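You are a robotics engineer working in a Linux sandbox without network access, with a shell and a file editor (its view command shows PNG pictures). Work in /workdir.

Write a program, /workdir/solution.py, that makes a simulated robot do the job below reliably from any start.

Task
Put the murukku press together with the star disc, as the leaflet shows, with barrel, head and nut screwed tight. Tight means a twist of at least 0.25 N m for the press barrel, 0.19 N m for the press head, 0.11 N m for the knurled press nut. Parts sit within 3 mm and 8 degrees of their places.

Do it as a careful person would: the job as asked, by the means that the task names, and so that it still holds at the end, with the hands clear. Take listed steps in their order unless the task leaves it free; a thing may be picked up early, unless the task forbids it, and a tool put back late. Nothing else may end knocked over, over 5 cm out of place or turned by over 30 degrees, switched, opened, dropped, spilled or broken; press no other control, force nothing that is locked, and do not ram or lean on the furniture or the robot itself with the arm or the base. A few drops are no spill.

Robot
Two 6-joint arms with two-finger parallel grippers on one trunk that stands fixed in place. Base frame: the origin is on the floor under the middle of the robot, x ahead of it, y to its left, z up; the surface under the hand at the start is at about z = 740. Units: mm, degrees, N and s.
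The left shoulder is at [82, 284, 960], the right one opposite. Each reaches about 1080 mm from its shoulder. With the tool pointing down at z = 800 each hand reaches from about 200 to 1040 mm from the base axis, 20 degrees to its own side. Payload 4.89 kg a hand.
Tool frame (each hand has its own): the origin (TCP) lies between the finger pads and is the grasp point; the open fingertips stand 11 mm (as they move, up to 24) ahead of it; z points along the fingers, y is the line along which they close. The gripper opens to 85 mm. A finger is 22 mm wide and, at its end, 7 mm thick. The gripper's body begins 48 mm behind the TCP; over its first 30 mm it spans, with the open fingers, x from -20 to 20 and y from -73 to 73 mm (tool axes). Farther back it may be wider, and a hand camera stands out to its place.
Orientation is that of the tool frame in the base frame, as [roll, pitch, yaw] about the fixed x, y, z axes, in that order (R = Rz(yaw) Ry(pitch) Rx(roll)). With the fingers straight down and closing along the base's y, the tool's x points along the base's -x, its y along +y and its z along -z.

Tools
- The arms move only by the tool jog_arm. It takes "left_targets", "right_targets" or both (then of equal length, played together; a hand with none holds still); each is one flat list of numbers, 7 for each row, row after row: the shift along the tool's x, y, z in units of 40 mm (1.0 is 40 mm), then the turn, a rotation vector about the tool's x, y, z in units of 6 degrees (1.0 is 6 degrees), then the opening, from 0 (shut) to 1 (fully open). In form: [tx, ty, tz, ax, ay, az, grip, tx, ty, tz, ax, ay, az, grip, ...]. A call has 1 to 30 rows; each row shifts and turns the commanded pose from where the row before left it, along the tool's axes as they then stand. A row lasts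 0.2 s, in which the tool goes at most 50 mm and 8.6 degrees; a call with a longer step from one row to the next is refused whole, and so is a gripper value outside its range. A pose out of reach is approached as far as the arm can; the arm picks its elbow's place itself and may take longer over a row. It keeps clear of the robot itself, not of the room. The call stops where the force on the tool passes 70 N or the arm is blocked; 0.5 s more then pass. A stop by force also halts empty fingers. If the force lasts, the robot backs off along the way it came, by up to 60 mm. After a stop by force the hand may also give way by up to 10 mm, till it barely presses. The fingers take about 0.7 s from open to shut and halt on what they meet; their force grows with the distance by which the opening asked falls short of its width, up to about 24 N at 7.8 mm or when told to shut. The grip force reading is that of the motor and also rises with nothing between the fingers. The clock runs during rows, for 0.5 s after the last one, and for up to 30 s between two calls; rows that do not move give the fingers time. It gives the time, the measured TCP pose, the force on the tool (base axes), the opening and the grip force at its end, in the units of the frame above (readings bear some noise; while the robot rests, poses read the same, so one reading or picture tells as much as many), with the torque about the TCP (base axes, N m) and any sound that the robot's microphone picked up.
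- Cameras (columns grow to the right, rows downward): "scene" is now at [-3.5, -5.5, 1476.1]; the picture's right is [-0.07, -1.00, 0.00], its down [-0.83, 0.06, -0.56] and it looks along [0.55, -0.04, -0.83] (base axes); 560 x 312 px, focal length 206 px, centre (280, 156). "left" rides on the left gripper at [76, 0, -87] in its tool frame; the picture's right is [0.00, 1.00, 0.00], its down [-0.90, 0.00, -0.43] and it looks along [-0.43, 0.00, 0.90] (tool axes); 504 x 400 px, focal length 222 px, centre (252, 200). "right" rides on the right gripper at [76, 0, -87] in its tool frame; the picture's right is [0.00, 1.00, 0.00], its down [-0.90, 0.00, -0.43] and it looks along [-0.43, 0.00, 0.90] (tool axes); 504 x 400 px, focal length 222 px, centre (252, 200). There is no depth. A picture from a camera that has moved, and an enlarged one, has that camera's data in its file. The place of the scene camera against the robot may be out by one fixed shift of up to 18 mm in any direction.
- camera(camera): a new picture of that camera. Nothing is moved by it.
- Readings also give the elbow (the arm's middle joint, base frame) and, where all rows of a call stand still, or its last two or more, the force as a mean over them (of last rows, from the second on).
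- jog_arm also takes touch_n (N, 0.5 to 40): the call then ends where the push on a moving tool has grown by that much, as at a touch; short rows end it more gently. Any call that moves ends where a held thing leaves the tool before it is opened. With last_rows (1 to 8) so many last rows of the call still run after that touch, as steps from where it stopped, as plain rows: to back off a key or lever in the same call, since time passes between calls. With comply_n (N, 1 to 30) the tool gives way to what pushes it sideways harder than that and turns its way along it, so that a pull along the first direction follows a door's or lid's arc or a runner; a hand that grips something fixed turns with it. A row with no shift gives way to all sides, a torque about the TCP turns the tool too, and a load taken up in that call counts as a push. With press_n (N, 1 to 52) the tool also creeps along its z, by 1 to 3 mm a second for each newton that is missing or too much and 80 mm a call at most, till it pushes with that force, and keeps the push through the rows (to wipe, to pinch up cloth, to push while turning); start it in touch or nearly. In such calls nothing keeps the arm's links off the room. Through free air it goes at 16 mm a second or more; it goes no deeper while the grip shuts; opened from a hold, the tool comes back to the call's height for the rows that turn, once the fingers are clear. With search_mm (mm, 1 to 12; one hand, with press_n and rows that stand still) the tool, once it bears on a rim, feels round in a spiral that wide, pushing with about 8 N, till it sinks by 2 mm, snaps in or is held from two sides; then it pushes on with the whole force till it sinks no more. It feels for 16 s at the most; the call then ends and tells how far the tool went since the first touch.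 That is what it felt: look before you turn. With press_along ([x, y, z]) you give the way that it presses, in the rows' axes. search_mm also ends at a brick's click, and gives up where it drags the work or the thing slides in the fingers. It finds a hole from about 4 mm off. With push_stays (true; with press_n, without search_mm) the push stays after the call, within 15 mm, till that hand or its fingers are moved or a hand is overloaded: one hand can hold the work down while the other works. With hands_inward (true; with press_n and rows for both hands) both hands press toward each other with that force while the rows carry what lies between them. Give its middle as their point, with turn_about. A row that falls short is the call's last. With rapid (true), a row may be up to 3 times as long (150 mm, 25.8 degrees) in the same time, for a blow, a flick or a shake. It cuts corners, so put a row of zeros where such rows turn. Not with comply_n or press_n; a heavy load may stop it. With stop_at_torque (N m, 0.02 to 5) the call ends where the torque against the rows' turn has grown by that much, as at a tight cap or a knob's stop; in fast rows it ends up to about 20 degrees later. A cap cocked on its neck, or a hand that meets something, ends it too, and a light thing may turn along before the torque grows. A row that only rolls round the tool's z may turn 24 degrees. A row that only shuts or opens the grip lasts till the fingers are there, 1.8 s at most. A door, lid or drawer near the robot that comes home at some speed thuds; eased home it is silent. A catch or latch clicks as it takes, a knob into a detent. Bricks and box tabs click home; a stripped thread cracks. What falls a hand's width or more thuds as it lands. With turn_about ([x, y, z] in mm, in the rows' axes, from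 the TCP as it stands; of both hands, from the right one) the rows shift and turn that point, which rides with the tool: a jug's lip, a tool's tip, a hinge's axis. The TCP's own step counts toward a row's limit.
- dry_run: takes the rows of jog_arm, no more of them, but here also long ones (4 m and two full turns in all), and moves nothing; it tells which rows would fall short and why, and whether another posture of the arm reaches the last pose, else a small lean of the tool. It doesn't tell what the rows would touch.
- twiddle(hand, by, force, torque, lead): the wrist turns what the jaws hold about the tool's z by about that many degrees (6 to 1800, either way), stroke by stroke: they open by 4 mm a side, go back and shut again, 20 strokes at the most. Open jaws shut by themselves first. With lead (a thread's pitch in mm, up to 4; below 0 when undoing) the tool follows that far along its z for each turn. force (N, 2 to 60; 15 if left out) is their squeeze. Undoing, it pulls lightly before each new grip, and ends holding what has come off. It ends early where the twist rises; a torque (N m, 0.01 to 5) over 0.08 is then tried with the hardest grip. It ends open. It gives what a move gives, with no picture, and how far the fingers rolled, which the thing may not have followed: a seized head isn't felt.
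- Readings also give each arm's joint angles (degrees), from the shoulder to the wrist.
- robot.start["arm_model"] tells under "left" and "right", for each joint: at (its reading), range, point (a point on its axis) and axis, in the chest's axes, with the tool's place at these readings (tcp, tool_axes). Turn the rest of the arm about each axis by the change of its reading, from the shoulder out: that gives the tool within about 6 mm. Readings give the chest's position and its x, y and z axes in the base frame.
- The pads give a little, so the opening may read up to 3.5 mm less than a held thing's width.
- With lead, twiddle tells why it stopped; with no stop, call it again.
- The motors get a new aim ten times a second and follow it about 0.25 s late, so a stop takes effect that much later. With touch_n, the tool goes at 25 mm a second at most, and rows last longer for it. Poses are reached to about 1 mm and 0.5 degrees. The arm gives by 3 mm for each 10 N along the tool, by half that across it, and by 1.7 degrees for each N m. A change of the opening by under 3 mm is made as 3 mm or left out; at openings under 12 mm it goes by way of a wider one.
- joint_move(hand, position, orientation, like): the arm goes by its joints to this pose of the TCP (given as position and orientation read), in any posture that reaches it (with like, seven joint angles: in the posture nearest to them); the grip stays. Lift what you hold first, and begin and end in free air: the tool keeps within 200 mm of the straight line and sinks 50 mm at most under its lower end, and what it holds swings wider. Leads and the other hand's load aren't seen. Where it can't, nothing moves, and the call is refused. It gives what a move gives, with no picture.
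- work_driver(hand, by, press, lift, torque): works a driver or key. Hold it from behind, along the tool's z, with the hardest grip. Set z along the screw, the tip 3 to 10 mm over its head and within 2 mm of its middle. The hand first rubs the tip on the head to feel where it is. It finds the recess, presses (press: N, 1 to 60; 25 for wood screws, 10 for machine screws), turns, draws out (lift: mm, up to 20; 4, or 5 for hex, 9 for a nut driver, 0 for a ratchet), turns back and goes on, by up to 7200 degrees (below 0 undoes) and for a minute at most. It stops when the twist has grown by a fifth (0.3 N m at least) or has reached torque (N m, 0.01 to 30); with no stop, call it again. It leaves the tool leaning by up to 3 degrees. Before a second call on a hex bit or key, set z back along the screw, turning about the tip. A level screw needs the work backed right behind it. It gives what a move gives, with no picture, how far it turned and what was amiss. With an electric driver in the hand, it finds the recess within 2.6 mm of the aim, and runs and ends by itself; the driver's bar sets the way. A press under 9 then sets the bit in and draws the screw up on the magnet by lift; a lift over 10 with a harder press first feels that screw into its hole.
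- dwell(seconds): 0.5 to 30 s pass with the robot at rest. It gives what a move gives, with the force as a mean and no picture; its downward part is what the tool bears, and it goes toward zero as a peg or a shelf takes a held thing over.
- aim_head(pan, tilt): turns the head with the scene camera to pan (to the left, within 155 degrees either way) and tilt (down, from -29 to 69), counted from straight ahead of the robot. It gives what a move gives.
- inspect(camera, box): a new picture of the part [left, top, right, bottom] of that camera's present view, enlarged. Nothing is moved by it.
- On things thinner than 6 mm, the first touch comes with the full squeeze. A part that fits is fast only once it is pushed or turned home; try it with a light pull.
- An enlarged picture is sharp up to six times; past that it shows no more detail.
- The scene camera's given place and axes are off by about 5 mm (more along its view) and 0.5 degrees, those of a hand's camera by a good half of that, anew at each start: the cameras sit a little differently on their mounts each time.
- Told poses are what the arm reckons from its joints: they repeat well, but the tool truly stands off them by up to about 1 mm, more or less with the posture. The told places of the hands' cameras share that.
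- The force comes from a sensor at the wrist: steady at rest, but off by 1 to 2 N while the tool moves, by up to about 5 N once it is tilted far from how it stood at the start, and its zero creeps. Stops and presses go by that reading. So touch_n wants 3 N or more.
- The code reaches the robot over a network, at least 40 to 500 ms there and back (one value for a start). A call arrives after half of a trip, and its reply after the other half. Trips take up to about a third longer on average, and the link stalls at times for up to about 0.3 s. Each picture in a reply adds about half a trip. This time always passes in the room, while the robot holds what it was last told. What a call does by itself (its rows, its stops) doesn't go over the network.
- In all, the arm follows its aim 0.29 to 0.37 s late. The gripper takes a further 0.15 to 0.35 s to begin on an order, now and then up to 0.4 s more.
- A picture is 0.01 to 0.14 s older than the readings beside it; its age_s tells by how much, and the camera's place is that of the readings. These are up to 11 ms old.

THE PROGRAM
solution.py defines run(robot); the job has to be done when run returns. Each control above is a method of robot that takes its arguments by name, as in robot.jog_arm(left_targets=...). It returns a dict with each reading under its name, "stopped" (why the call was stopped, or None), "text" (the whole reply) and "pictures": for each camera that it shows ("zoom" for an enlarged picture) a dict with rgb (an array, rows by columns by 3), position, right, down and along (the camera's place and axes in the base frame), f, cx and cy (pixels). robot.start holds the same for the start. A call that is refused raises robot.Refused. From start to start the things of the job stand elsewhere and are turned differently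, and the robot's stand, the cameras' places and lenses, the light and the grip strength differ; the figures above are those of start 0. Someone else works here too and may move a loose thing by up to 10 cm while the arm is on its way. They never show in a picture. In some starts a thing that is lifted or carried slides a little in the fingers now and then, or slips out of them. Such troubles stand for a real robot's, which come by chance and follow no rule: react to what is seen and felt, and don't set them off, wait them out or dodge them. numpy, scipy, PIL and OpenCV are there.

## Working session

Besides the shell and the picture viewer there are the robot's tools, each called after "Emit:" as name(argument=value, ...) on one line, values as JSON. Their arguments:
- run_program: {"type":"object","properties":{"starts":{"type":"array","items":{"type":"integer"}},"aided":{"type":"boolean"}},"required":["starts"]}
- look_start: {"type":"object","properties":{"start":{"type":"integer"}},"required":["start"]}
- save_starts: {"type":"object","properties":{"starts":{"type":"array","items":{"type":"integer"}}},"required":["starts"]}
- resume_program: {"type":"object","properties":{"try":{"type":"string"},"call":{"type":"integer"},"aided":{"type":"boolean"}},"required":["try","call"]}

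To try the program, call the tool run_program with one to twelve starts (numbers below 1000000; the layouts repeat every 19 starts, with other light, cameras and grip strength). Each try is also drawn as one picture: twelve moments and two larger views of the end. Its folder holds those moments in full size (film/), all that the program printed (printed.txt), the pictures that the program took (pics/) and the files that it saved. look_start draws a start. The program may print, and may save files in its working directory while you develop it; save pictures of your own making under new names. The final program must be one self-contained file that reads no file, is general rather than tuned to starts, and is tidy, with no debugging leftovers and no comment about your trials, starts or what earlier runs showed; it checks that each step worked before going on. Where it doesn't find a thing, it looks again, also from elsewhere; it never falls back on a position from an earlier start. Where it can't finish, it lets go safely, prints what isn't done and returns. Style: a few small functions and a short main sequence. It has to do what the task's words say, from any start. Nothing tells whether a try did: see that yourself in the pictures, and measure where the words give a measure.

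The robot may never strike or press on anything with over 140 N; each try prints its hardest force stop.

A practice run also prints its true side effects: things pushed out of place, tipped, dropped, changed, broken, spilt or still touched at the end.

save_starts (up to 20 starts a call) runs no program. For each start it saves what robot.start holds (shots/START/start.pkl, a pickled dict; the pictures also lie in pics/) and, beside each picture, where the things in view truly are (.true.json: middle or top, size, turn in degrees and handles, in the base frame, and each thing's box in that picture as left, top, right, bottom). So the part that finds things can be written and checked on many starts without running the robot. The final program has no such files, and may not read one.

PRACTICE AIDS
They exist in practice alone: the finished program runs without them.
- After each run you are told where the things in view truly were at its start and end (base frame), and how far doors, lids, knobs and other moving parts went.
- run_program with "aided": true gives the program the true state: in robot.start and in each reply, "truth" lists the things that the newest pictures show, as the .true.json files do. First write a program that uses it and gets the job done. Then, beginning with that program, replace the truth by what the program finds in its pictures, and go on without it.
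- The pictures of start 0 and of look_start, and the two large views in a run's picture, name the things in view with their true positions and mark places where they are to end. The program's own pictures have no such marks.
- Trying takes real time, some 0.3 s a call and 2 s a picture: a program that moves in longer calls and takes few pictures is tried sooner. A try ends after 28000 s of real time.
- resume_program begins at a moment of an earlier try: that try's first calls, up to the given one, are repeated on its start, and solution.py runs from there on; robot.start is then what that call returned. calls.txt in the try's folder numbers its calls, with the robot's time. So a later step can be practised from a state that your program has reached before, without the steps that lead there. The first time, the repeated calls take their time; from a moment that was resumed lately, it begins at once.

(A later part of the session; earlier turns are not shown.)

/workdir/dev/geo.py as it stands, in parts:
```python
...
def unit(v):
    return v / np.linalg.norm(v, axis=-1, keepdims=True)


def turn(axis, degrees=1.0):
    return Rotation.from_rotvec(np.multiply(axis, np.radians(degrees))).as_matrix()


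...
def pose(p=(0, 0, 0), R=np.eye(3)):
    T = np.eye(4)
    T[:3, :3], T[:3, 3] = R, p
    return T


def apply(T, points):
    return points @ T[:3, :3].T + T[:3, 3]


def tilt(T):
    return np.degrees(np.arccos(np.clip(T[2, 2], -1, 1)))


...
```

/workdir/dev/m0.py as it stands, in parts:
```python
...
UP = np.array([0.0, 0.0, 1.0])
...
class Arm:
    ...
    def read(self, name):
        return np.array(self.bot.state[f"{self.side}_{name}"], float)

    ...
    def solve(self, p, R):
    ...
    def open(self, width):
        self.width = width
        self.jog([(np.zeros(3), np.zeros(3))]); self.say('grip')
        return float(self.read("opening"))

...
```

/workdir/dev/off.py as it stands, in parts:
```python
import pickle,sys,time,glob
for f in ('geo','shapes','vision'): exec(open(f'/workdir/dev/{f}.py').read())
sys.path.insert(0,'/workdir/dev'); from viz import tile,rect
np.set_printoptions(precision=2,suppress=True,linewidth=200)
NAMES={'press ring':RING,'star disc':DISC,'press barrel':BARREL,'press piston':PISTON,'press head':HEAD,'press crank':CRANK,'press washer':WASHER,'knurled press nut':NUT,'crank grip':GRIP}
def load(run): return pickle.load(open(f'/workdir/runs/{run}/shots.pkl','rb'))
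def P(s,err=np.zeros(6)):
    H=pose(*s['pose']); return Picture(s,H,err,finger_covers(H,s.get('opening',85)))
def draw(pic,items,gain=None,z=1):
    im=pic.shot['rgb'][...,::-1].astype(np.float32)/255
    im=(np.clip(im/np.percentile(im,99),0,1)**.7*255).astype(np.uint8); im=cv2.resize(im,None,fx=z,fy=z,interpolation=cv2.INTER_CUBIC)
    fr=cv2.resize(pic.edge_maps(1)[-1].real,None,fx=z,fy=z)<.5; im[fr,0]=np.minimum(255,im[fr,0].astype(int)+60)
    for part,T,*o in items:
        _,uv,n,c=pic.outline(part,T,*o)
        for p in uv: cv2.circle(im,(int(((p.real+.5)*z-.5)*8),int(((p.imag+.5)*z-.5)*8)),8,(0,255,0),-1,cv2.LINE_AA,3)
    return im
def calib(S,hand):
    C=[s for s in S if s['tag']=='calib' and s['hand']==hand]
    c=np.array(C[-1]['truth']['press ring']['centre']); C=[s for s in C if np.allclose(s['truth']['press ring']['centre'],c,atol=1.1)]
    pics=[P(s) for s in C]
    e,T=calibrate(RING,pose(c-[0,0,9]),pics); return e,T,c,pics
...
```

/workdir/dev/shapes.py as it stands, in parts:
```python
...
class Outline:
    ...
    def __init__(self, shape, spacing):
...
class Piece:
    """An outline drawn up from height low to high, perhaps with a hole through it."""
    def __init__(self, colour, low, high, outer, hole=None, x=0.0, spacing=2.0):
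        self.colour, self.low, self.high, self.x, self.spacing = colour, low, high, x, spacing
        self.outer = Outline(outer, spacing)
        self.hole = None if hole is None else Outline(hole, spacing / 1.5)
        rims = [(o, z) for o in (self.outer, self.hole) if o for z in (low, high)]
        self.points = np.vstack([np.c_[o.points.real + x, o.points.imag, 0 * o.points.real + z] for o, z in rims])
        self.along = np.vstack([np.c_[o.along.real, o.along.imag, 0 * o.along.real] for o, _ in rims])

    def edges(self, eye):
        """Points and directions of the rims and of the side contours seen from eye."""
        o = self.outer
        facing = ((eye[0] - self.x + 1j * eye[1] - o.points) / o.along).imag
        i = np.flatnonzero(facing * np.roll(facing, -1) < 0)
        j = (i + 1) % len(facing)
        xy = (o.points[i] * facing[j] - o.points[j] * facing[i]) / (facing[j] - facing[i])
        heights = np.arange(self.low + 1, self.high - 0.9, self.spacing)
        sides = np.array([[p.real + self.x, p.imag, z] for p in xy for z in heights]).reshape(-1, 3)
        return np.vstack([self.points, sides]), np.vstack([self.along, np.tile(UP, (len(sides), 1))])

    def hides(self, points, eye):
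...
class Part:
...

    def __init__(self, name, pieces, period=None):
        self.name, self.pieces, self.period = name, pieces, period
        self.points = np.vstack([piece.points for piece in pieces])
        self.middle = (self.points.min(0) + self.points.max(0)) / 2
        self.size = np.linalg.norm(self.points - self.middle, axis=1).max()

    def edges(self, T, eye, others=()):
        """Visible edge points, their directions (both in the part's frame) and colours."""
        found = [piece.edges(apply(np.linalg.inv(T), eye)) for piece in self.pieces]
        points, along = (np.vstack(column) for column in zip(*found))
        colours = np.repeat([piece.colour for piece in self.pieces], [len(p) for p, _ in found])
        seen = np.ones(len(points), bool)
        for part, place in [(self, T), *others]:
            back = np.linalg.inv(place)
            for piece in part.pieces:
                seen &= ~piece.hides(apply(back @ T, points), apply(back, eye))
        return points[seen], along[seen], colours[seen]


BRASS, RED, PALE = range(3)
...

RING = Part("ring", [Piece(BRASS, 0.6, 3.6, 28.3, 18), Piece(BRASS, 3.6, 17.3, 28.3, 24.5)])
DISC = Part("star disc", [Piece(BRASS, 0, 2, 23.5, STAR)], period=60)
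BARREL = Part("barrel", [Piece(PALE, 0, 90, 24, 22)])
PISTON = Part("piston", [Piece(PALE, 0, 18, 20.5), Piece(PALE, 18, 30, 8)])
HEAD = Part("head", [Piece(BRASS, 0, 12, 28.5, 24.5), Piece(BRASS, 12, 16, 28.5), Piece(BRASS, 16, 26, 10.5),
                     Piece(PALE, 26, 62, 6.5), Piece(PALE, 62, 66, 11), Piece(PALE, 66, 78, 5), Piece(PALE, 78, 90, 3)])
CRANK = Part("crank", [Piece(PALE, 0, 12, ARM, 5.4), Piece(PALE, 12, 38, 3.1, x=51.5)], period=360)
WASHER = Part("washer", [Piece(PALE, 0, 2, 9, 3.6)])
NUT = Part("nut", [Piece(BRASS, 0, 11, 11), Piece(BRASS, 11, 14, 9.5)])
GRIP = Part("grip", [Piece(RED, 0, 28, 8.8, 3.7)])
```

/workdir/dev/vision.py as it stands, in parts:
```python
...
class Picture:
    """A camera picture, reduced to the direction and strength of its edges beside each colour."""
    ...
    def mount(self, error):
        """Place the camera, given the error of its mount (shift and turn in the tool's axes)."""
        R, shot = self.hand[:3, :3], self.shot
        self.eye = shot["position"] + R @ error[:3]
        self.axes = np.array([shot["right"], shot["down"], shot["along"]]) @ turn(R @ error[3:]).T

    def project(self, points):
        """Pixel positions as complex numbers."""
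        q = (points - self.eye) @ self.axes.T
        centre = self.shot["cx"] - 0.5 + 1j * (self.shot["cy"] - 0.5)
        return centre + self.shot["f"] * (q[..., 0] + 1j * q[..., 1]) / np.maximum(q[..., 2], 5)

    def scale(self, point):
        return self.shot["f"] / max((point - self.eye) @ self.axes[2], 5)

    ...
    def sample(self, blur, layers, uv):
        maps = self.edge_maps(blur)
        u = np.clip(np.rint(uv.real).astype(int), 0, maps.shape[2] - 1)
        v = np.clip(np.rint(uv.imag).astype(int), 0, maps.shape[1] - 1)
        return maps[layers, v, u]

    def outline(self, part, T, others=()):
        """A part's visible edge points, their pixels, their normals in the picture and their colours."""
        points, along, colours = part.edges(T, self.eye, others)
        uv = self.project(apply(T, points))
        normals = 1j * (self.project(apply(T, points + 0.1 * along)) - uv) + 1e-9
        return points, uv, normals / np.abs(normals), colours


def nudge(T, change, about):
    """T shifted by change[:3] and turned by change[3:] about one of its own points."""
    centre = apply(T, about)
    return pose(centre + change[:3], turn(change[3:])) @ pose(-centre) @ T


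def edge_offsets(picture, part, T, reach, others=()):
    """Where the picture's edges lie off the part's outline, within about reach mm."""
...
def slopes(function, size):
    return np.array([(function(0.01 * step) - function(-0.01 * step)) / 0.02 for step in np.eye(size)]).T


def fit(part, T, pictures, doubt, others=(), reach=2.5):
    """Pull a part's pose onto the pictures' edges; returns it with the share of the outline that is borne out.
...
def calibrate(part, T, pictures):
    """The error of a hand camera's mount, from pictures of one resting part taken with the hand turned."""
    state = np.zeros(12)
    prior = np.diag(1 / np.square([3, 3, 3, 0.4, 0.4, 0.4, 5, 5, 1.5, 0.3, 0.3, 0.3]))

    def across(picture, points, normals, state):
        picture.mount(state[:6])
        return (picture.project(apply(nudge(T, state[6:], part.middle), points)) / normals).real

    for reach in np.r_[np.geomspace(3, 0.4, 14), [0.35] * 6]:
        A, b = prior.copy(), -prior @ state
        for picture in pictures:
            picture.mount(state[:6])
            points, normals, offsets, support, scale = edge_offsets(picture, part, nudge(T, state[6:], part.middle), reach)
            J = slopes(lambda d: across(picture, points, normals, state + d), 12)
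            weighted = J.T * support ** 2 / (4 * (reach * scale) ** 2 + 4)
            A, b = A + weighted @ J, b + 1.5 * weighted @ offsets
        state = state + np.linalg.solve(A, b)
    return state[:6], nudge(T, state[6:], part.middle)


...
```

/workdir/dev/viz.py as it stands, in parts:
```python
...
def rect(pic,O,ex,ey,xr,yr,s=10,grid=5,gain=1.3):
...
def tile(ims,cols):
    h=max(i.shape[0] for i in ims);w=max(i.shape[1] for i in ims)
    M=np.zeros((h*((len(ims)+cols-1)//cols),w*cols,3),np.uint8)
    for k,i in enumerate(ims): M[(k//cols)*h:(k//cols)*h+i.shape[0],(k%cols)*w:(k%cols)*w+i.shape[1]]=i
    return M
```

View /workdir/runs/028_start28/film.png

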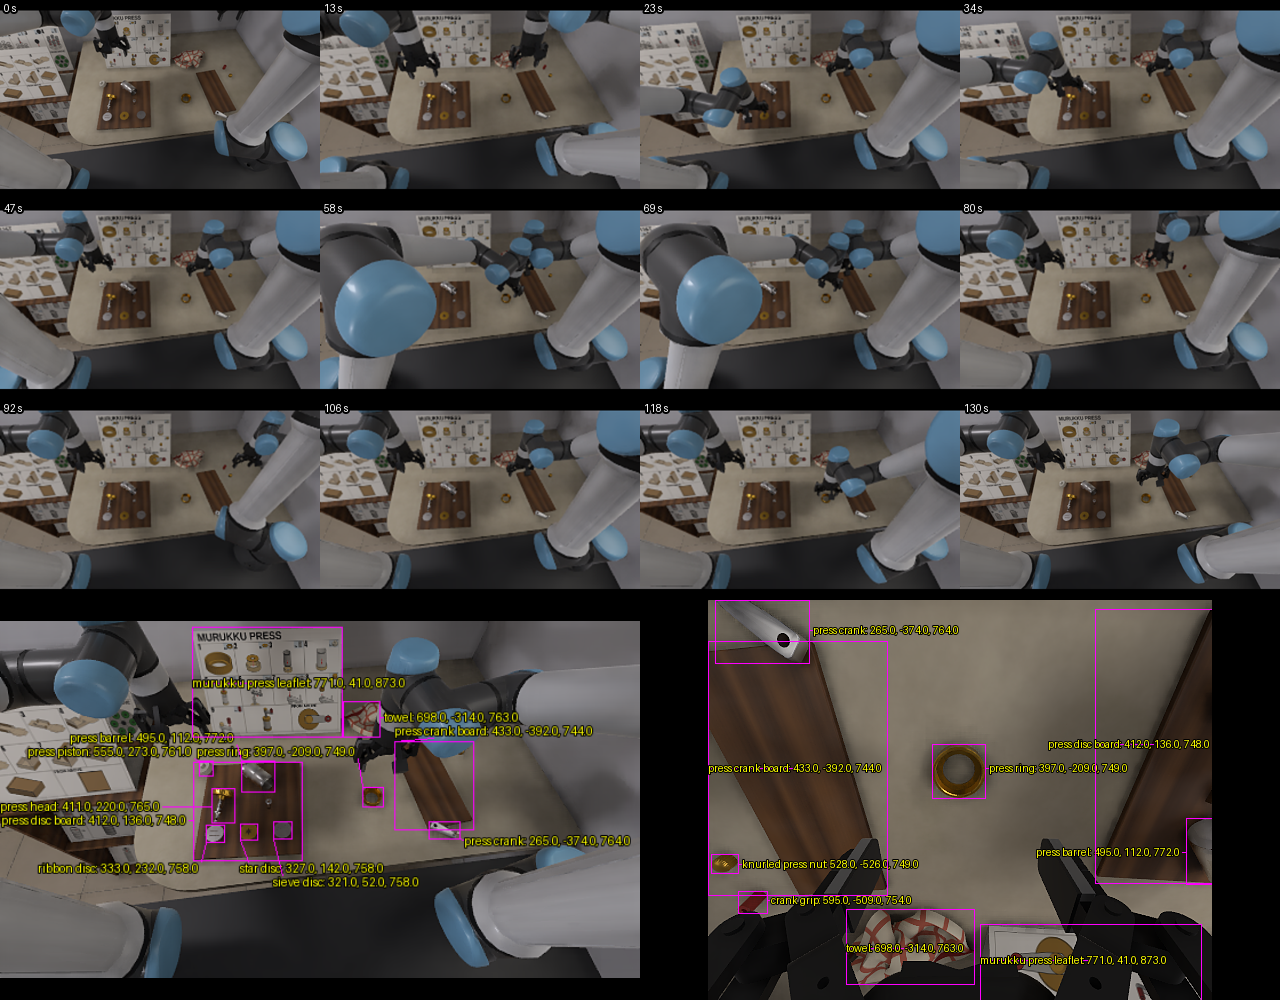

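```bash
cd /workdir
cat > dev/search.py <<'E'

def rests(part):
    """The ways a part may lie, each with its middle over the origin and its lowest point at height 0."""
    for slant in part.slants:
        span = part.period if slant == 0 else 180 if part is BARREL or part is GRIP else 360
        for yaw in np.arange(0, span, 280 / part.size) if span else [0]:
            T = pose(R=turn(UP, yaw) @ turn(Y, slant)) @ pose(-part.middle)
            yield pose(-UP * apply(T, part.points)[:, 2].min()) @ T


def sweep(part, rest, picture, centre, half, step):
    """How well the picture bears out the part, lying so, at each place of a square round centre."""
    ticks = np.arange(-half, half + 0.1, step)
    places = centre + box(ticks, ticks, [0])
    points, _, normals, colours = picture.outline(part, pose(centre) @ rest)
    some = np.linspace(0, len(points) - 1, min(len(points), 110)).astype(int)
    uv = picture.project(apply(rest, points[some])[:, None] + places)
    blur = np.clip(0.6 * step * picture.scale(centre), 1, 4)
    match = (picture.sample(blur, colours[some, None], uv) / normals[some, None] ** 2).real.mean(0)
    return places, match
E
python3 - <<'E'
s=open('/workdir/dev/shapes.py').read()
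s=s.replace('''def __init__(self, name, pieces, period=None):
        self.name, self.pieces, self.period = name, pieces, period''','''def __init__(self, name, pieces, slants, period=0):
        self.name, self.pieces, self.slants, self.period = name, pieces, slants, period''')
s=s.replace('Piece(BRASS, 3.6, 17.3, 28.3, 24.5)])','Piece(BRASS, 3.6, 17.3, 28.3, 24.5)], [0])')
s=s.replace('STAR)], period=60)','STAR)], [0], 60)').replace('24, 22)])','24, 22)], [0, 90])').replace('18, 30, 8)])','18, 30, 8)], [0, 20])')
s=s.replace('78, 90, 3)])','78, 90, 3)], [0, 109])').replace('x=51.5)], period=360)','x=51.5)], [0], 360)').replace('9, 3.6)])','9, 3.6)], [0])').replace('14, 9.5)])','14, 9.5)], [0])').replace('8.8, 3.7)])','8.8, 3.7)], [0])')
open('/workdir/dev/shapes.py','w').write(s)
s=open('/workdir/dev/off.py').read()
s=s.replace("('geo','shapes','vision')","('geo','shapes','vision','search')")
s+='''
RUNS=sorted(r.split('/')[-1] for r in glob.glob('/workdir/runs/02[78]_*'))
'''
open('/workdir/dev/off.py','w').write(s)
E
cat > /tmp/c.py <<'E'
exec(open('/workdir/dev/off.py').read())
CAL={}
for r in RUNS:
    S=load(r)
    for h in ('left','right'):
        e,T,c,pics=calib(S,h); CAL[r,h]=e
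        res=[]
        for p in pics:
            p.mount(e); T2,s=fit(RING,T,[p],[2,2,.01,.01,.01,.01],reach=1); res.append([*(T2[:2,3]-T[:2,3]),s])
        res=np.array(res)
        print(r,h,e,T[:3,3]-c+[0,0,9],'res %.2f sup %.2f'%(abs(res[:,:2]).max(),res[:,2].mean()),len(pics))
pickle.dump(CAL,open('/workdir/dev/cal.pkl','wb'))
E
time python3 /tmp/c.py
```

```text
027_start2 left [ 0.03 -0.38  0.82 -0.06 -0.19 -0.06] [-1.05 -0.16  0.1 ] res 0.14 sup 0.52 6
027_start2 right [-0.31 -0.34 -1.2  -0.11  0.19 -0.07] [-1.16 -0.77 -0.27] res 0.27 sup 0.50 6
027_start3 left [-2.33  0.93 -1.84 -0.1   0.04  0.02] [ 0.66  0.53 -0.41] res 0.18 sup 0.53 6
027_start3 right [-5.11 -3.34  7.14 -0.05  0.38  0.07] [0.43 0.18 1.86] res 0.10 sup 0.49 6
027_start9 left [-2.21 -2.49  4.56 -0.14  0.15  0.09] [ 0.49 -0.91  0.41] res 0.16 sup 0.54 6
027_start9 right [-3.2  -1.66  5.03 -0.    0.09 -0.03] [ 0.13 -0.57  1.15] res 0.14 sup 0.53 6
028_start19 left [ 3.32 -0.8  -5.46  0.45 -0.09  0.01] [-0.55 -0.34 -1.36] res 0.19 sup 0.51 7
028_start19 right [-2.8  -0.92  5.09 -0.32  0.15  0.09] [-0.26  0.13  1.09] res 0.27 sup 0.51 7
028_start20 left [-0.72 -1.13  0.37  0.02  0.21  0.01] [ 0.01 -0.03  0.06] res 0.16 sup 0.51 7
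028_start20 right [-1.84 -2.23 -1.46  0.    0.12 -0.2 ] [ 0.55 -0.18 -0.35] res 0.34 sup 0.49 7
028_start22 left [-1.84 -4.95  0.73 -0.62 -0.01 -0.03] [0.42 0.73 0.19] res 0.12 sup 0.50 7
028_start22 right [ 0.73  2.89  2.12  0.28 -0.23  0.25] [1.3  0.18 0.69] res 0.28 sup 0.51 7
028_start26 left [-1.45 -0.82 -0.51 -0.13 -0.   -0.48] [ 0.55 -1.68 -0.08] res 0.12 sup 0.49 4
028_start26 right [-4.41  1.63 -0.33  0.05  0.53  0.22] [ 1.28 -0.4   0.29] res 0.30 sup 0.48 7
028_start28 left [-1.24 -0.12 -0.47  0.19  0.13 -0.27] [-0.51 -0.78  0.79] res 0.20 sup 0.53 7
028_start28 right [-0.91 -0.74  2.2   0.06  0.22  0.19] [-0.35 -0.75  0.75] res 0.21 sup 0.53 7
028_start30 left [-1.75 -2.52  1.49  0.08 -0.13 -0.04] [0.31 0.28 0.45] res 0.17 sup 0.50 7
028_start30 right [-0.52  1.29 -2.48 -0.25  0.05 -0.07] [-0.23  1.26 -0.83] res 0.18 sup 0.49 7
028_start31 left [-2.8  -0.3   3.2   0.34  0.22  0.08] [0.26 0.07 0.74] res 0.18 sup 0.51 7
028_start31 right [ 3.26 -0.88  0.18 -0.51 -0.1   0.08] [ 0.44 -0.2   0.17] res 0.20 sup 0.49 7
028_start32 left [-0.24 -2.22  2.3  -0.04  0.37 -0.18] [-0.65 -0.36 -0.14] res 0.30 sup 0.51 7
028_start32 right [ 2.9  -0.49 -1.22 -0.09 -0.22 -0.17] [0.02 0.03 0.18] res 0.35 sup 0.51 7
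028_start33 left [-2.2  -1.06  3.62 -0.13  0.21 -0.25] [-0.2   0.03  1.22] res 0.19 sup 0.51 7
028_start33 right [ 0.78 -0.38 -2.55 -0.39 -0.02 -0.15] [-0.08  0.03 -0.92] res 0.34 sup 0.51 7
028_start35 left [-1.49 -1.76  1.95  0.03  0.07  0.08] [-0.25  0.3   0.47] res 0.29 sup 0.51 7
028_start35 right [ 1.33 -2.35  0.09  0.13  0.39 -0.09] [ 0.02 -0.01 -0.06] res 0.13 sup 0.52 7
real	1m2.753s
user	1m2.250s
sys	0m0.628s
```

```bash
cd /workdir && cat > /tmp/c2.py <<'E'
exec(open('/workdir/dev/off.py').read())
def mount(self,error):
    R, shot = self.hand[:3, :3], self.shot
    self.eye = shot["position"] + R @ error[:3]
    self.axes = np.array([shot["right"], shot["down"], shot["along"]]) @ turn(R @ error[3:6]).T
    self.fs=1+error[6]/100 if len(error)>6 else 1; self.k=error[7]/100 if len(error)>7 else 0
def project(self, points):
    q = (points - self.eye) @ self.axes.T
    centre = self.shot["cx"] - 0.5 + 1j * (self.shot["cy"] - 0.5)
    w=(q[..., 0] + 1j * q[..., 1]) / np.maximum(q[..., 2], 5)
    return centre + self.fs*self.shot["f"] * w*(1+self.k*abs(w)**2)
Picture.mount=mount; Picture.project=project
def calibrate(part, T, pictures,pr):
    state = np.zeros(14)
    prior = np.diag(1 / np.square([3, 3, 3, 0.4, 0.4, 0.4,*pr, 5, 5, 3, 0.3, 0.3, 0.3]))
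    def across(picture, points, normals, state):
        picture.mount(state[:8])
        return (picture.project(apply(nudge(T, state[8:], part.middle), points)) / normals).real
    for reach in np.r_[np.geomspace(3, 0.4, 10), [0.35] * 6]:
        A, b = prior.copy(), -prior @ state; sup=[]
        for picture in pictures:
            picture.mount(state[:8])
            points, normals, offsets, support, scale = edge_offsets(picture, part, nudge(T, state[8:], part.middle), reach)
            J = slopes(lambda d: across(picture, points, normals, state + d), 14)
            weighted = J.T * support ** 2 / (4 * (reach * scale) ** 2 + 4)
            A, b = A + weighted @ J, b + 1.5 * weighted @ offsets; sup.append(support.mean())
        state = state + np.linalg.solve(A, b)
    return state[:8], nudge(T, state[8:], part.middle),np.mean(sup),np.sqrt(np.diag(np.linalg.inv(A)))
for r in RUNS[3:9]:
    S=load(r)
    for h in ('left','right'):
        C=[s for s in S if s['tag']=='calib' and s['hand']==h]
        c=np.array(C[-1]['truth']['press ring']['centre']); C=[s for s in C if np.allclose(s['truth']['press ring']['centre'],c,atol=1.1)]
        pics=[P(s) for s in C]
        for pr in ((1e-3,1e-3),(4,1e-3),(4,10)):
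            e,T,s,sd=calibrate(RING,pose(c-[0,0,9]),pics,pr)
            print(r[4:],h[0],e,T[:3,3]-c+[0,0,9],'%.3f'%s)
print(sd)
E
time python3 /tmp/c2.py
```

```text
start19 l [ 3.3  -0.74 -3.52  0.46 -0.08  0.02 -0.   -0.  ] [-0.55 -0.34 -3.3 ] 0.516
start19 l [ 2.76 -0.76 -3.06  0.46 -0.07  0.02 -0.65  0.  ] [-0.56 -0.33 -2.69] 0.516
start19 l [ 2.72 -0.76 -3.03  0.46 -0.07  0.02 -0.73  0.23] [-0.56 -0.33 -2.64] 0.516
start19 r [-2.79 -0.94  3.5  -0.33  0.15  0.08 -0.   -0.  ] [-0.26  0.13  2.68] 0.510
start19 r [-3.27 -0.95  3.93 -0.33  0.16  0.08 -0.61 -0.  ] [-0.26  0.14  3.2 ] 0.511
start19 r [-3.24 -0.95  3.89 -0.33  0.16  0.08 -0.53 -0.28] [-0.26  0.14  3.17] 0.511
start20 l [-0.72 -1.13  0.29  0.02  0.21  0.01 -0.    0.  ] [ 0.01 -0.03  0.15] 0.521
start20 l [-0.82 -1.13  0.37  0.02  0.21  0.01 -0.11  0.  ] [ 0.01 -0.03  0.24] 0.521
start20 l [-0.85 -1.13  0.41  0.02  0.21  0.01 -0.2   0.23] [ 0.01 -0.03  0.28] 0.520
start20 r [-1.84 -2.23 -0.95  0.    0.12 -0.2   0.    0.  ] [ 0.55 -0.18 -0.86] 0.494
start20 r [-1.51 -2.24 -1.29  0.    0.11 -0.2   0.4  -0.  ] [ 0.55 -0.18 -1.16] 0.494
start20 r [-1.5  -2.24 -1.29  0.    0.11 -0.2   0.41 -0.02] [ 0.55 -0.18 -1.17] 0.494
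start22 l [-1.83 -4.95  0.45 -0.62 -0.01 -0.03 -0.    0.  ] [0.42 0.73 0.47] 0.508
start22 l [-2.   -4.94  0.63 -0.62 -0.01 -0.03 -0.22  0.  ] [0.42 0.74 0.64] 0.508
start22 l [-2.12 -4.94  0.75 -0.62 -0.01 -0.02 -0.46  0.65] [0.42 0.74 0.78] 0.508
start22 r [ 0.75  2.9   1.13  0.28 -0.23  0.25 -0.   -0.  ] [1.3  0.18 1.69] 0.514
start22 r [ 0.63  2.89  1.23  0.28 -0.23  0.25 -0.15  0.  ] [1.3  0.18 1.82] 0.514
start22 r [ 0.62  2.89  1.23  0.28 -0.23  0.25 -0.16  0.04] [1.3  0.18 1.83] 0.514
start26 l [-1.46 -0.82 -0.4  -0.13 -0.   -0.48  0.   -0.  ] [ 0.55 -1.68 -0.2 ] 0.500
start26 l [-0.81 -0.81 -0.84 -0.14 -0.07 -0.47  0.77 -0.  ] [ 0.49 -1.55 -0.85] 0.502
start26 l [-1.   -0.78 -0.59 -0.13 -0.08 -0.47  0.54 -0.44] [ 0.51 -1.56 -0.61] 0.503
start26 r [-4.41  1.63 -0.74  0.05  0.53  0.22  0.    0.  ] [ 1.28 -0.4   0.7 ] 0.485
start26 r [-3.56  1.63 -1.53  0.05  0.5   0.22  1.03  0.  ] [ 1.27 -0.41 -0.13] 0.484
start26 r [-3.62  1.64 -1.47  0.05  0.5   0.23  0.92  0.29] [ 1.28 -0.41 -0.06] 0.485
start28 l [-1.22 -0.22 -1.02  0.16  0.11 -0.27 -0.    0.  ] [-0.49 -0.83  1.37] 0.537
start28 l [-1.95 -0.43  0.29  0.09  0.12 -0.29 -0.99  0.  ] [-0.49 -0.8   1.51] 0.538
start28 l [-1.94 -0.43  0.21  0.08  0.13 -0.29 -0.96  0.02] [-0.48 -0.81  1.53] 0.538
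start28 r [-0.9  -0.74  1.09  0.06  0.22  0.19 -0.   -0.  ] [-0.35 -0.75  1.85] 0.541
start28 r [-1.22 -0.75  1.34  0.06  0.23  0.18 -0.39 -0.  ] [-0.35 -0.75  2.2 ] 0.541
start28 r [-1.19 -0.75  1.32  0.06  0.23  0.18 -0.33 -0.17] [-0.35 -0.75  2.17] 0.541
start30 l [-1.74 -2.52  0.83  0.08 -0.14 -0.04  0.    0.  ] [0.32 0.28 1.11] 0.503
start30 l [-1.67 -2.53  0.75  0.08 -0.14 -0.04  0.1   0.  ] [0.32 0.28 1.04] 0.503
start30 l [-1.7  -2.53  0.79  0.08 -0.14 -0.04  0.03  0.2 ] [0.32 0.28 1.07] 0.502
start30 r [-0.53  1.28 -1.26 -0.25  0.06 -0.07 -0.    0.  ] [-0.23  1.26 -2.05] 0.499
start30 r [-0.79  1.27 -1.07 -0.26  0.06 -0.07 -0.31  0.  ] [-0.23  1.27 -1.75] 0.499
start30 r [-0.89  1.29 -0.97 -0.25  0.06 -0.07 -0.52  0.63] [-0.23  1.27 -1.63] 0.499
[0.59 0.23 2.14 0.06 0.09 0.06 0.79 1.41 0.04 0.04 2.21 0.17 0.18 0.3 ]
real	0m34.411s
user	0m33.924s
sys	0m0.676s
```

```bash
cd /workdir && sed -i 's/\[3, 3, 3, 0.4, 0.4, 0.4, 5, 5, 1.5, 0.3, 0.3, 0.3\]/[4, 4, 4, 0.4, 0.4, 0.4, 5, 5, 0.3, 0.3, 0.3, 0.3]/' dev/vision.py && python3 /tmp/c.py >/dev/null && cat >> dev/off.py <<'E'
CAL=pickle.load(open('/workdir/dev/cal.pkl','rb'))
def closeviews(r,name,S=None):
    S=S or load(r); C=[s for s in S if s['tag']==name]
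    if len(C)<2 or not np.allclose(C[0]['truth'][name]['centre'],C[1]['truth'][name]['centre'],atol=1.1): return None,None
    return [P(s,CAL[r,s['hand']]) for s in C],C[-1]['truth'][name]
E
cat > /tmp/f.py <<'E'
exec(open('/workdir/dev/off.py').read())
def local(part,pics,c,floors):
    best=[]
    for rest in rests(part):
        for fl in floors:
            m=0
            for p in pics:
                pl,mm=sweep(part,rest,p,np.array([c[0],c[1],fl]),9,1.5); m=m+mm/len(pics)
            best.append((m.max(),pose(pl[m.argmax()])@rest))
    return sorted(best,key=lambda b:-b[0])
import os
FIT=pickle.load(open('/workdir/dev/fit.pkl','rb')) if os.path.exists('/workdir/dev/fit.pkl') else {}
for name in sys.argv[1:]:
    name=[n for n in NAMES if n.endswith(name)][0]; part=NAMES[name]; ims=[]
    for r in RUNS:
        pics,t=closeviews(r,name)
        if not pics: continue
        c=np.array(t['centre']); t0=time.time()
        b=local(part,pics,c,[757 if part is DISC else 756] if part in (DISC,WASHER) else [740,748])
        T,s=fit(part,b[0][1],pics,[3,3,3,6,6,6])
        FIT[r,name]=T
        print(r[4:],name,'sweep %.2f'%b[0][0],'fit %.2f'%s,apply(T,part.middle)-c,'tilt %.1f'%tilt(T),t['tilt'],'%.1fs'%(time.time()-t0))
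        ims.append(cv2.resize(draw(pics[0],[(part,T)]),None,fx=.75,fy=.75,interpolation=cv2.INTER_AREA))
    cv2.imwrite('/tmp/a.png',tile(ims[:12],4))
pickle.dump(FIT,open('/workdir/dev/fit.pkl','wb'))
E
python3 /tmp/f.py head
```

```text
start2 press head sweep 0.32 fit 0.39 [ 0.02  0.16 -0.28] tilt 109.8 109 1.1s
start3 press head sweep 0.31 fit 0.41 [ 1.28  0.66 -0.81] tilt 106.0 103 1.1s
start9 press head sweep 0.19 fit 0.30 [ 1.4  -0.46 -0.77] tilt 109.9 109 1.1s
start19 press head sweep 0.18 fit 0.19 [-3.58 -3.31  0.46] tilt 107.9 109 1.1s
start20 press head sweep 0.18 fit 0.29 [ 0.88 -0.54 -1.23] tilt 109.1 109 1.2s
start22 press head sweep 0.29 fit 0.39 [ 0.7   0.74 -0.65] tilt 105.9 103 1.1s
start26 press head sweep 0.33 fit 0.38 [-0.94  0.14  0.21] tilt 110.4 109 1.1s
start28 press head sweep 0.20 fit 0.32 [ 0.34 -0.35 -0.83] tilt 110.6 109 1.1s
start30 press head sweep 0.23 fit 0.29 [-0.08 -0.88 -0.72] tilt 108.8 109 1.2s
start31 press head sweep 0.44 fit 0.50 [-0.35 -0.04 -0.04] tilt 0.1 0 1.2s
start32 press head sweep 0.11 fit 0.29 [ 0.5   0.04 -0.39] tilt 113.9 115 1.2s
start33 press head sweep 0.24 fit 0.32 [ 0.3  -0.04 -0.37] tilt 108.7 109 1.2s
start35 press head sweep 0.25 fit 0.32 [-0.14 -0.59 -1.08] tilt 108.1 109 1.2s
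```

View /tmp/a.png

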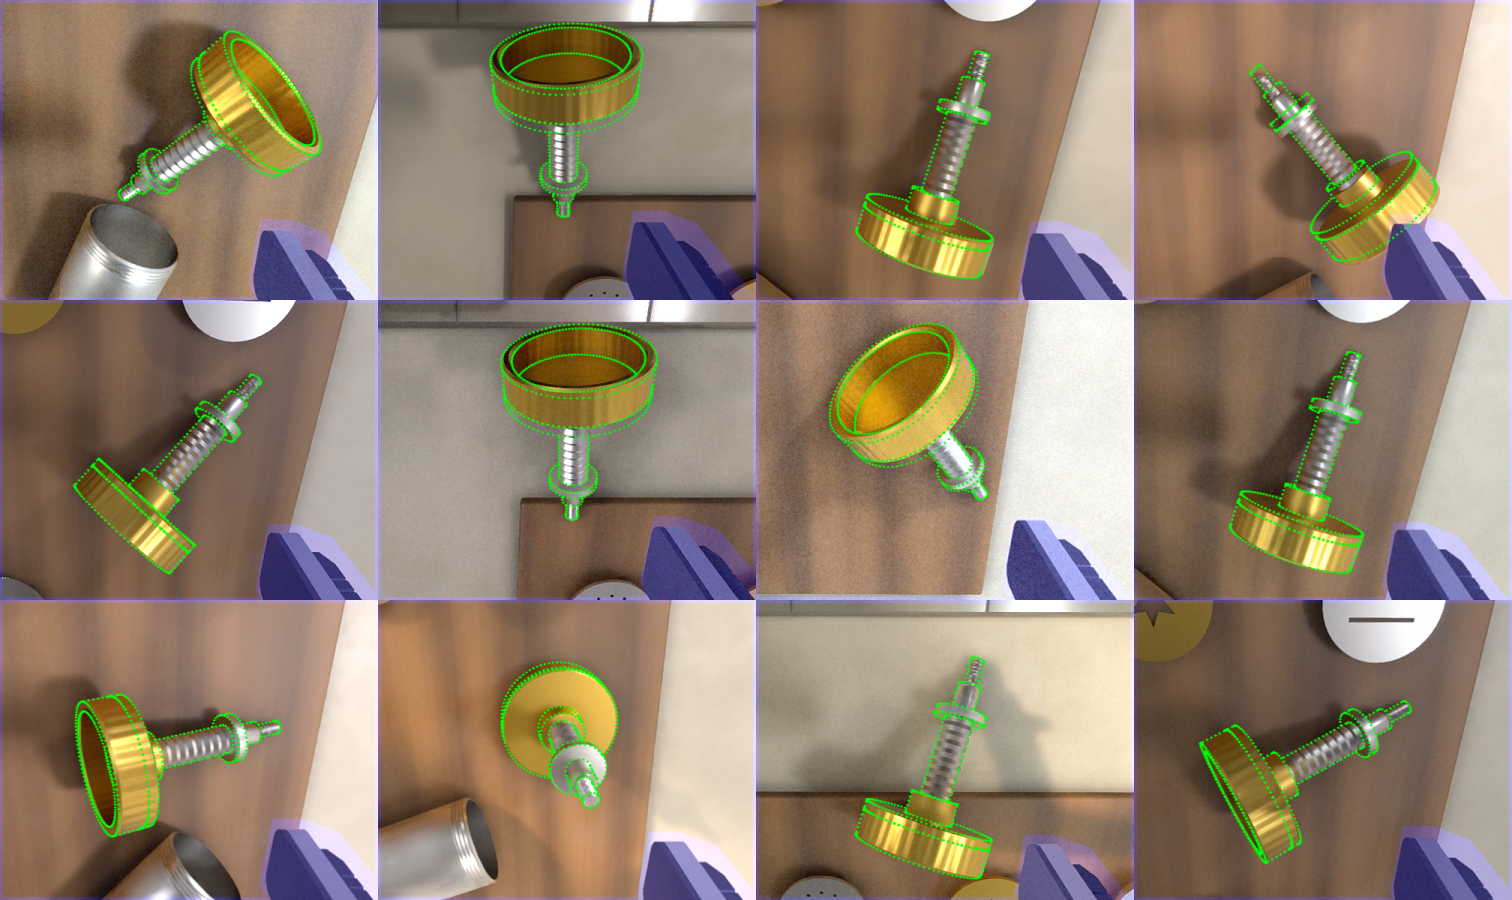

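```bash
cd /workdir && python3 - <<'E'
s=open('/workdir/dev/shapes.py').read()
s=s.replace('''    def edges(self, eye):
        """Points and directions of the rims and of the side contours seen from eye."""''','''    def sides(self, eye):
        """Points on the side contours, as seen from eye."""''')
s=s.replace('''        sides = np.array([[p.real + self.x, p.imag, z] for p in xy for z in heights]).reshape(-1, 3)
        return np.vstack([self.points, sides]), np.vstack([self.along, np.tile(UP, (len(sides), 1))])
''','''        return np.array([[p.real + self.x, p.imag, z] for p in xy for z in heights]).reshape(-1, 3)
''')
s=s.replace('''        self.points = np.vstack([piece.points for piece in pieces])
''','''        self.points = np.vstack([piece.points for piece in pieces])
        _, same, count = np.unique(self.points, axis=0, return_inverse=True, return_counts=True)
        self.seamless = count[same.ravel()] == 1
''')
s=s.replace('''        found = [piece.edges(apply(np.linalg.inv(T), eye)) for piece in self.pieces]
        points, along = (np.vstack(column) for column in zip(*found))
        colours = np.repeat([piece.colour for piece in self.pieces], [len(p) for p, _ in found])
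        seen = np.ones(len(points), bool)
''','''        sides = [piece.sides(apply(np.linalg.inv(T), eye)) for piece in self.pieces]
        points = np.vstack([self.points, *sides])
        along = np.vstack([piece.along for piece in self.pieces] + [UP + 0 * side for side in sides])
        counts = [len(piece.points) for piece in self.pieces] + [len(side) for side in sides]
        colours = np.repeat([piece.colour for piece in self.pieces] * 2, counts)
        seen = np.r_[self.seamless, np.ones(len(points) - len(self.points), bool)]
''')
open('/workdir/dev/shapes.py','w').write(s)
E
cat > /tmp/g.py <<'E'
exec(open('/workdir/dev/off.py').read())
FIT=pickle.load(open('/workdir/dev/fit.pkl','rb'))
ims=[]
for name in sys.argv[1:]:
    name=[n for n in NAMES if n.endswith(name)][0]; part=NAMES[name]; items=[]
    for r in RUNS:
        pics,t=closeviews(r,name)
        if pics and np.linalg.norm(apply(FIT[r,name],part.middle)-t['centre'])<3.5: items+=[(p,FIT[r,name]) for p in pics]
    offsets(part,items)
    # unrolled side view: image plane through the axis, facing the camera
    for p,T in items[::max(1,len(items)//4)][:4]:
        a=T[:3,2]; u=unit(np.cross(a,p.eye-T[:3,3])); h=part.points[:,2].max(); w=part.points[:,1].max()
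        sh=dict(p.shot); sh['position']=p.eye; sh['right'],sh['down'],sh['along']=p.axes
        sc=int(560/(max(h,2*w)+10))
        ims.append(rect(sh,T[:3,3],u,a,(-w-5,w+5),(-5,h+5),sc,5 if h>40 else 2)[::-1])
cv2.imwrite('/tmp/a.png',tile(ims,4))
E
python3 /tmp/f.py head | cut -c1-80; python3 /tmp/g.py head
```

```text
start2 press head sweep 0.37 fit 0.43 [-0.04  0.23 -0.36] tilt 108.0 109 1.2s
start3 press head sweep 0.26 fit 0.45 [ 0.99  0.71 -1.6 ] tilt 102.3 103 1.1s
start9 press head sweep 0.25 fit 0.36 [ 1.36 -0.49 -0.72] tilt 109.9 109 1.1s
start19 press head sweep 0.27 fit 0.34 [ 0.81 -0.54 -1.22] tilt 109.4 109 1.1s
start20 press head sweep 0.27 fit 0.36 [ 0.89 -0.53 -1.23] tilt 109.2 109 1.1s
start22 press head sweep 0.24 fit 0.44 [ 0.5   0.79 -1.64] tilt 102.2 103 1.1s
start26 press head sweep 0.38 fit 0.44 [-0.67 -0.05 -1.18] tilt 107.7 109 1.1s
start28 press head sweep 0.30 fit 0.39 [ 0.33 -0.36 -0.8 ] tilt 110.7 109 1.1s
start30 press head sweep 0.30 fit 0.34 [-0.09 -0.88 -0.72] tilt 108.8 109 1.1s
start31 press head sweep 0.42 fit 0.49 [-0.45 -0.05 -0.12] tilt 0.2 0 1.1s
start32 press head sweep 0.19 fit 0.35 [ 0.49  0.03 -0.38] tilt 113.9 115 1.1s
start33 press head sweep 0.32 fit 0.38 [ 0.33 -0.04 -0.35] tilt 108.8 109 1.2s
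start35 press head sweep 0.31 fit 0.38 [-0.11 -0.52 -1.16] tilt 108.0 109 1.2s
   head (0, 'in', 'hi') 417 support 0.27 dr,dz [-0.14 -0.24]
   head (0, 'in', 'lo') 1380 support 0.44 dr,dz [0.1  0.15]
   head (0, 'out', 'lo') 1586 support 0.53 dr,dz [-0.14  0.02]
   head (0, 'out', 'side') 300 support 0.36 dr,dz [-0.14 -0.  ]
   head (1, 'out', 'hi') 1607 support 0.44 dr,dz [-0.04 -0.1 ]
   head (1, 'out', 'side') 104 support 0.31 dr,dz [-0.13 -0.  ]
   head (2, 'out', 'hi') 419 support 0.39 dr,dz [-0.42 -0.04]
   head (2, 'out', 'lo') 275 support 0.38 dr,dz [ 0.08 -0.28]
   head (2, 'out', 'side') 152 support 0.44 dr,dz [-0.23 -0.  ]
   head (3, 'out', 'hi') 302 support 0.44 dr,dz [0.23 0.11]
   head (3, 'out', 'lo') 141 support 0.20 dr,dz [-0.11 -0.16]
   head (3, 'out', 'side') 820 support 0.33 dr,dz [-0.07  0.  ]
   head (4, 'out', 'hi') 530 support 0.50 dr,dz [-0.06  0.06]
   head (4, 'out', 'lo') 699 support 0.42 dr,dz [-0.06 -0.03]
   head (4, 'out', 'side') 104 support 0.37 dr,dz [-0.07 -0.  ]
   head (5, 'out', 'hi') 251 support 0.22 dr,dz [-0.17 -0.37]
   head (5, 'out', 'lo') 35 support 0.50 dr,dz [-0.04 -0.14]
   head (5, 'out', 'side') 212 support 0.45 dr,dz [-0.11  0.  ]
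   head (6, 'out', 'hi') 278 support 0.35 dr,dz [-0.19 -0.09]
   head (6, 'out', 'lo') 20 support 0.69 dr,dz [ 0.   -0.02]
   head (6, 'out', 'side') 270 support 0.53 dr,dz [-0.14  0.  ]
```

View /tmp/a.png

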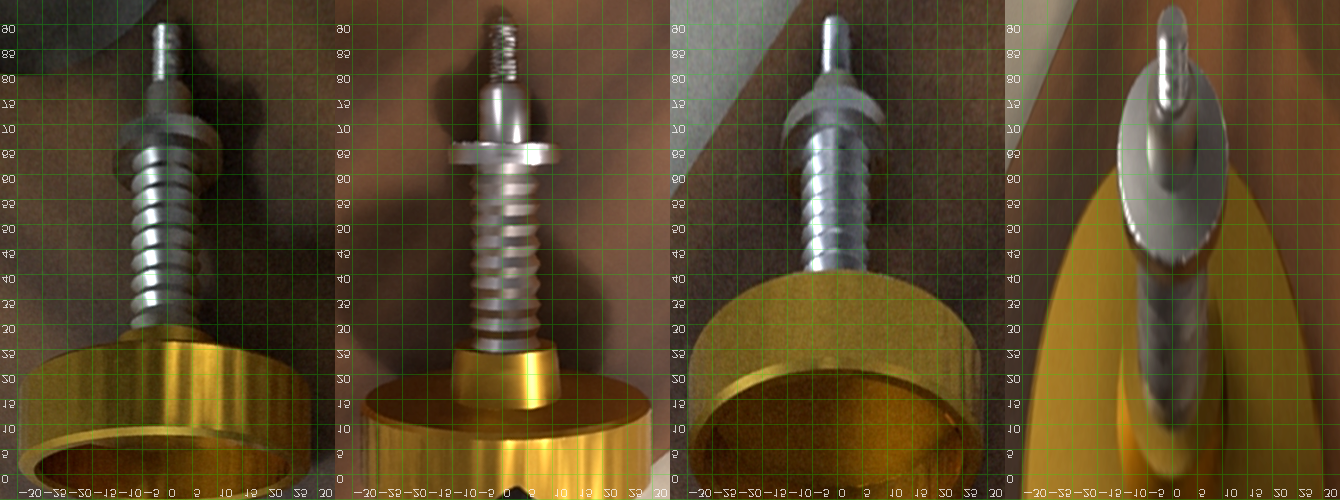

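```bash
cd /workdir && python3 - <<'E'
s=open('/workdir/dev/shapes.py').read()
s=s.replace("Piece(BRASS, 0, 12, 28.5, 24.5), Piece(BRASS, 12, 16, 28.5), Piece(BRASS, 16, 26, 10.5)","Piece(BRASS, 0, 12, 28.3, 24.5), Piece(BRASS, 12, 16, 28.3), Piece(BRASS, 16, 25, 10.3)").replace("Piece(PALE, 26, 62, 6.5)","Piece(PALE, 25, 62, 6.5)").replace("66, 78, 5)","66, 77.7, 4.9)").replace("78, 90, 3)","77.7, 90, 2.9)")
s=s.replace("Piece(BRASS, 0.6, 3.6, 28.3, 18), Piece(BRASS, 3.6, 17.3, 28.3, 24.5)","Piece(BRASS, 0.4, 3.9, 28.3, 18), Piece(BRASS, 3.9, 17.5, 28.3, 24.5)")
open('/workdir/dev/shapes.py','w').write(s)
E
python3 /tmp/f.py barrel | cut -c1-80; cp /tmp/a.png /tmp/b.png;  python3 /tmp/f.py piston | cut -c1-80; python3 - <<'E'
import cv2,numpy as np
a,b=cv2.imread('/tmp/b.png'),cv2.imread('/tmp/a.png'); cv2.imwrite('/tmp/b.png',np.vstack([a[:600],b[:600]]))
E
python3 /tmp/g.py barrel piston
```

```text
start2 press barrel sweep 0.36 fit 0.54 [-0.91  0.51 -0.18] tilt 89.6 90 0.8s
start3 press barrel sweep 0.45 fit 0.56 [ 0.49 -0.34 -0.92] tilt 90.0 90 0.7s
start9 press barrel sweep 0.34 fit 0.50 [ 1.36 -0.27 -0.45] tilt 90.2 90 0.7s
start19 press barrel sweep 0.37 fit 0.47 [ 0.18 -0.28 -0.39] tilt 90.3 90 0.7s
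start20 press barrel sweep 0.32 fit 0.59 [-0.46 -0.03 -0.14] tilt 89.5 90 0.7s
start22 press barrel sweep 0.41 fit 0.53 [-0.53 -0.17 -0.39] tilt 90.2 90 0.7s
start26 press barrel sweep 0.31 fit 0.54 [-2.14 -0.06 -0.31] tilt 89.3 90 0.7s
start28 press barrel sweep 0.37 fit 0.56 [ 0.29 -0.17  0.11] tilt 90.3 90 0.7s
start31 press barrel sweep 0.35 fit 0.50 [ 0.76  0.12 -0.21] tilt 90.4 90 0.7s
start32 press barrel sweep 0.34 fit 0.46 [10.32 -2.17 -0.07] tilt 91.2 90 0.7s
start33 press barrel sweep 0.39 fit 0.52 [ 0.63 -0.42 -0.39] tilt 90.4 90 0.7s
start35 press barrel sweep 0.38 fit 0.53 [ 0.11 -0.45 -1.09] tilt 89.1 89 0.7s
start2 press piston sweep 0.48 fit 0.51 [-0.2  -0.25  1.43] tilt 16.3 20 0.9s
start3 press piston sweep 0.47 fit 0.60 [ 1.2   0.12 -1.49] tilt 16.3 16 0.8s
start9 press piston sweep 0.49 fit 0.55 [ 1.33 -0.3  -0.33] tilt 24.3 24 0.8s
start19 press piston sweep 0.66 fit 0.64 [-0.27 -0.12 -0.44] tilt 0.7 0 0.9s
start20 press piston sweep 0.57 fit 0.60 [-0.52 -0.19 -0.67] tilt 1.0 0 0.9s
start26 press piston sweep 0.45 fit 0.55 [-1.31  0.84 -1.37] tilt 16.6 17 0.8s
start28 press piston sweep 0.46 fit 0.55 [ 0.   -0.39  0.15] tilt 24.8 24 0.8s
start30 press piston sweep 0.52 fit 0.56 [-0.09  0.07 -0.42] tilt 22.1 22 0.8s
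start31 press piston sweep 0.59 fit 0.57 [ 0.34  0.08 -0.4 ] tilt 1.0 0 0.9s
start32 press piston sweep 0.52 fit 0.55 [-0.05 -0.51 -0.16] tilt 0.2 0 0.9s
start33 press piston sweep 0.63 fit 0.61 [ 0.29 -0.3  -0.3 ] tilt 0.7 0 0.8s
start35 press piston sweep 0.50 fit 0.53 [ 0.11 -0.54 -1.3 ] tilt 25.7 25 0.8s
   barrel (0, 'in', 'hi') 1030 support 0.68 dr,dz [ 0.26 -0.04]
   barrel (0, 'in', 'lo') 515 support 0.70 dr,dz [0.24 0.06]
   barrel (0, 'out', 'hi') 1133 support 0.53 dr,dz [-0.28  0.01]
   barrel (0, 'out', 'lo') 944 support 0.48 dr,dz [-0.41 -0.01]
   barrel (0, 'out', 'side') 1969 support 0.52 dr,dz [0.01 0.  ]
   piston (0, 'out', 'hi') 1504 support 0.67 dr,dz [-0.1  -0.07]
   piston (0, 'out', 'lo') 742 support 0.62 dr,dz [-0.14  0.69]
   piston (0, 'out', 'side') 432 support 0.83 dr,dz [-0.05 -0.  ]
   piston (1, 'out', 'hi') 600 support 0.49 dr,dz [-0.12 -0.06]
   piston (1, 'out', 'lo') 338 support 0.50 dr,dz [0.09 0.2 ]
   piston (1, 'out', 'side') 288 support 0.61 dr,dz [ 0.05 -0.  ]
```

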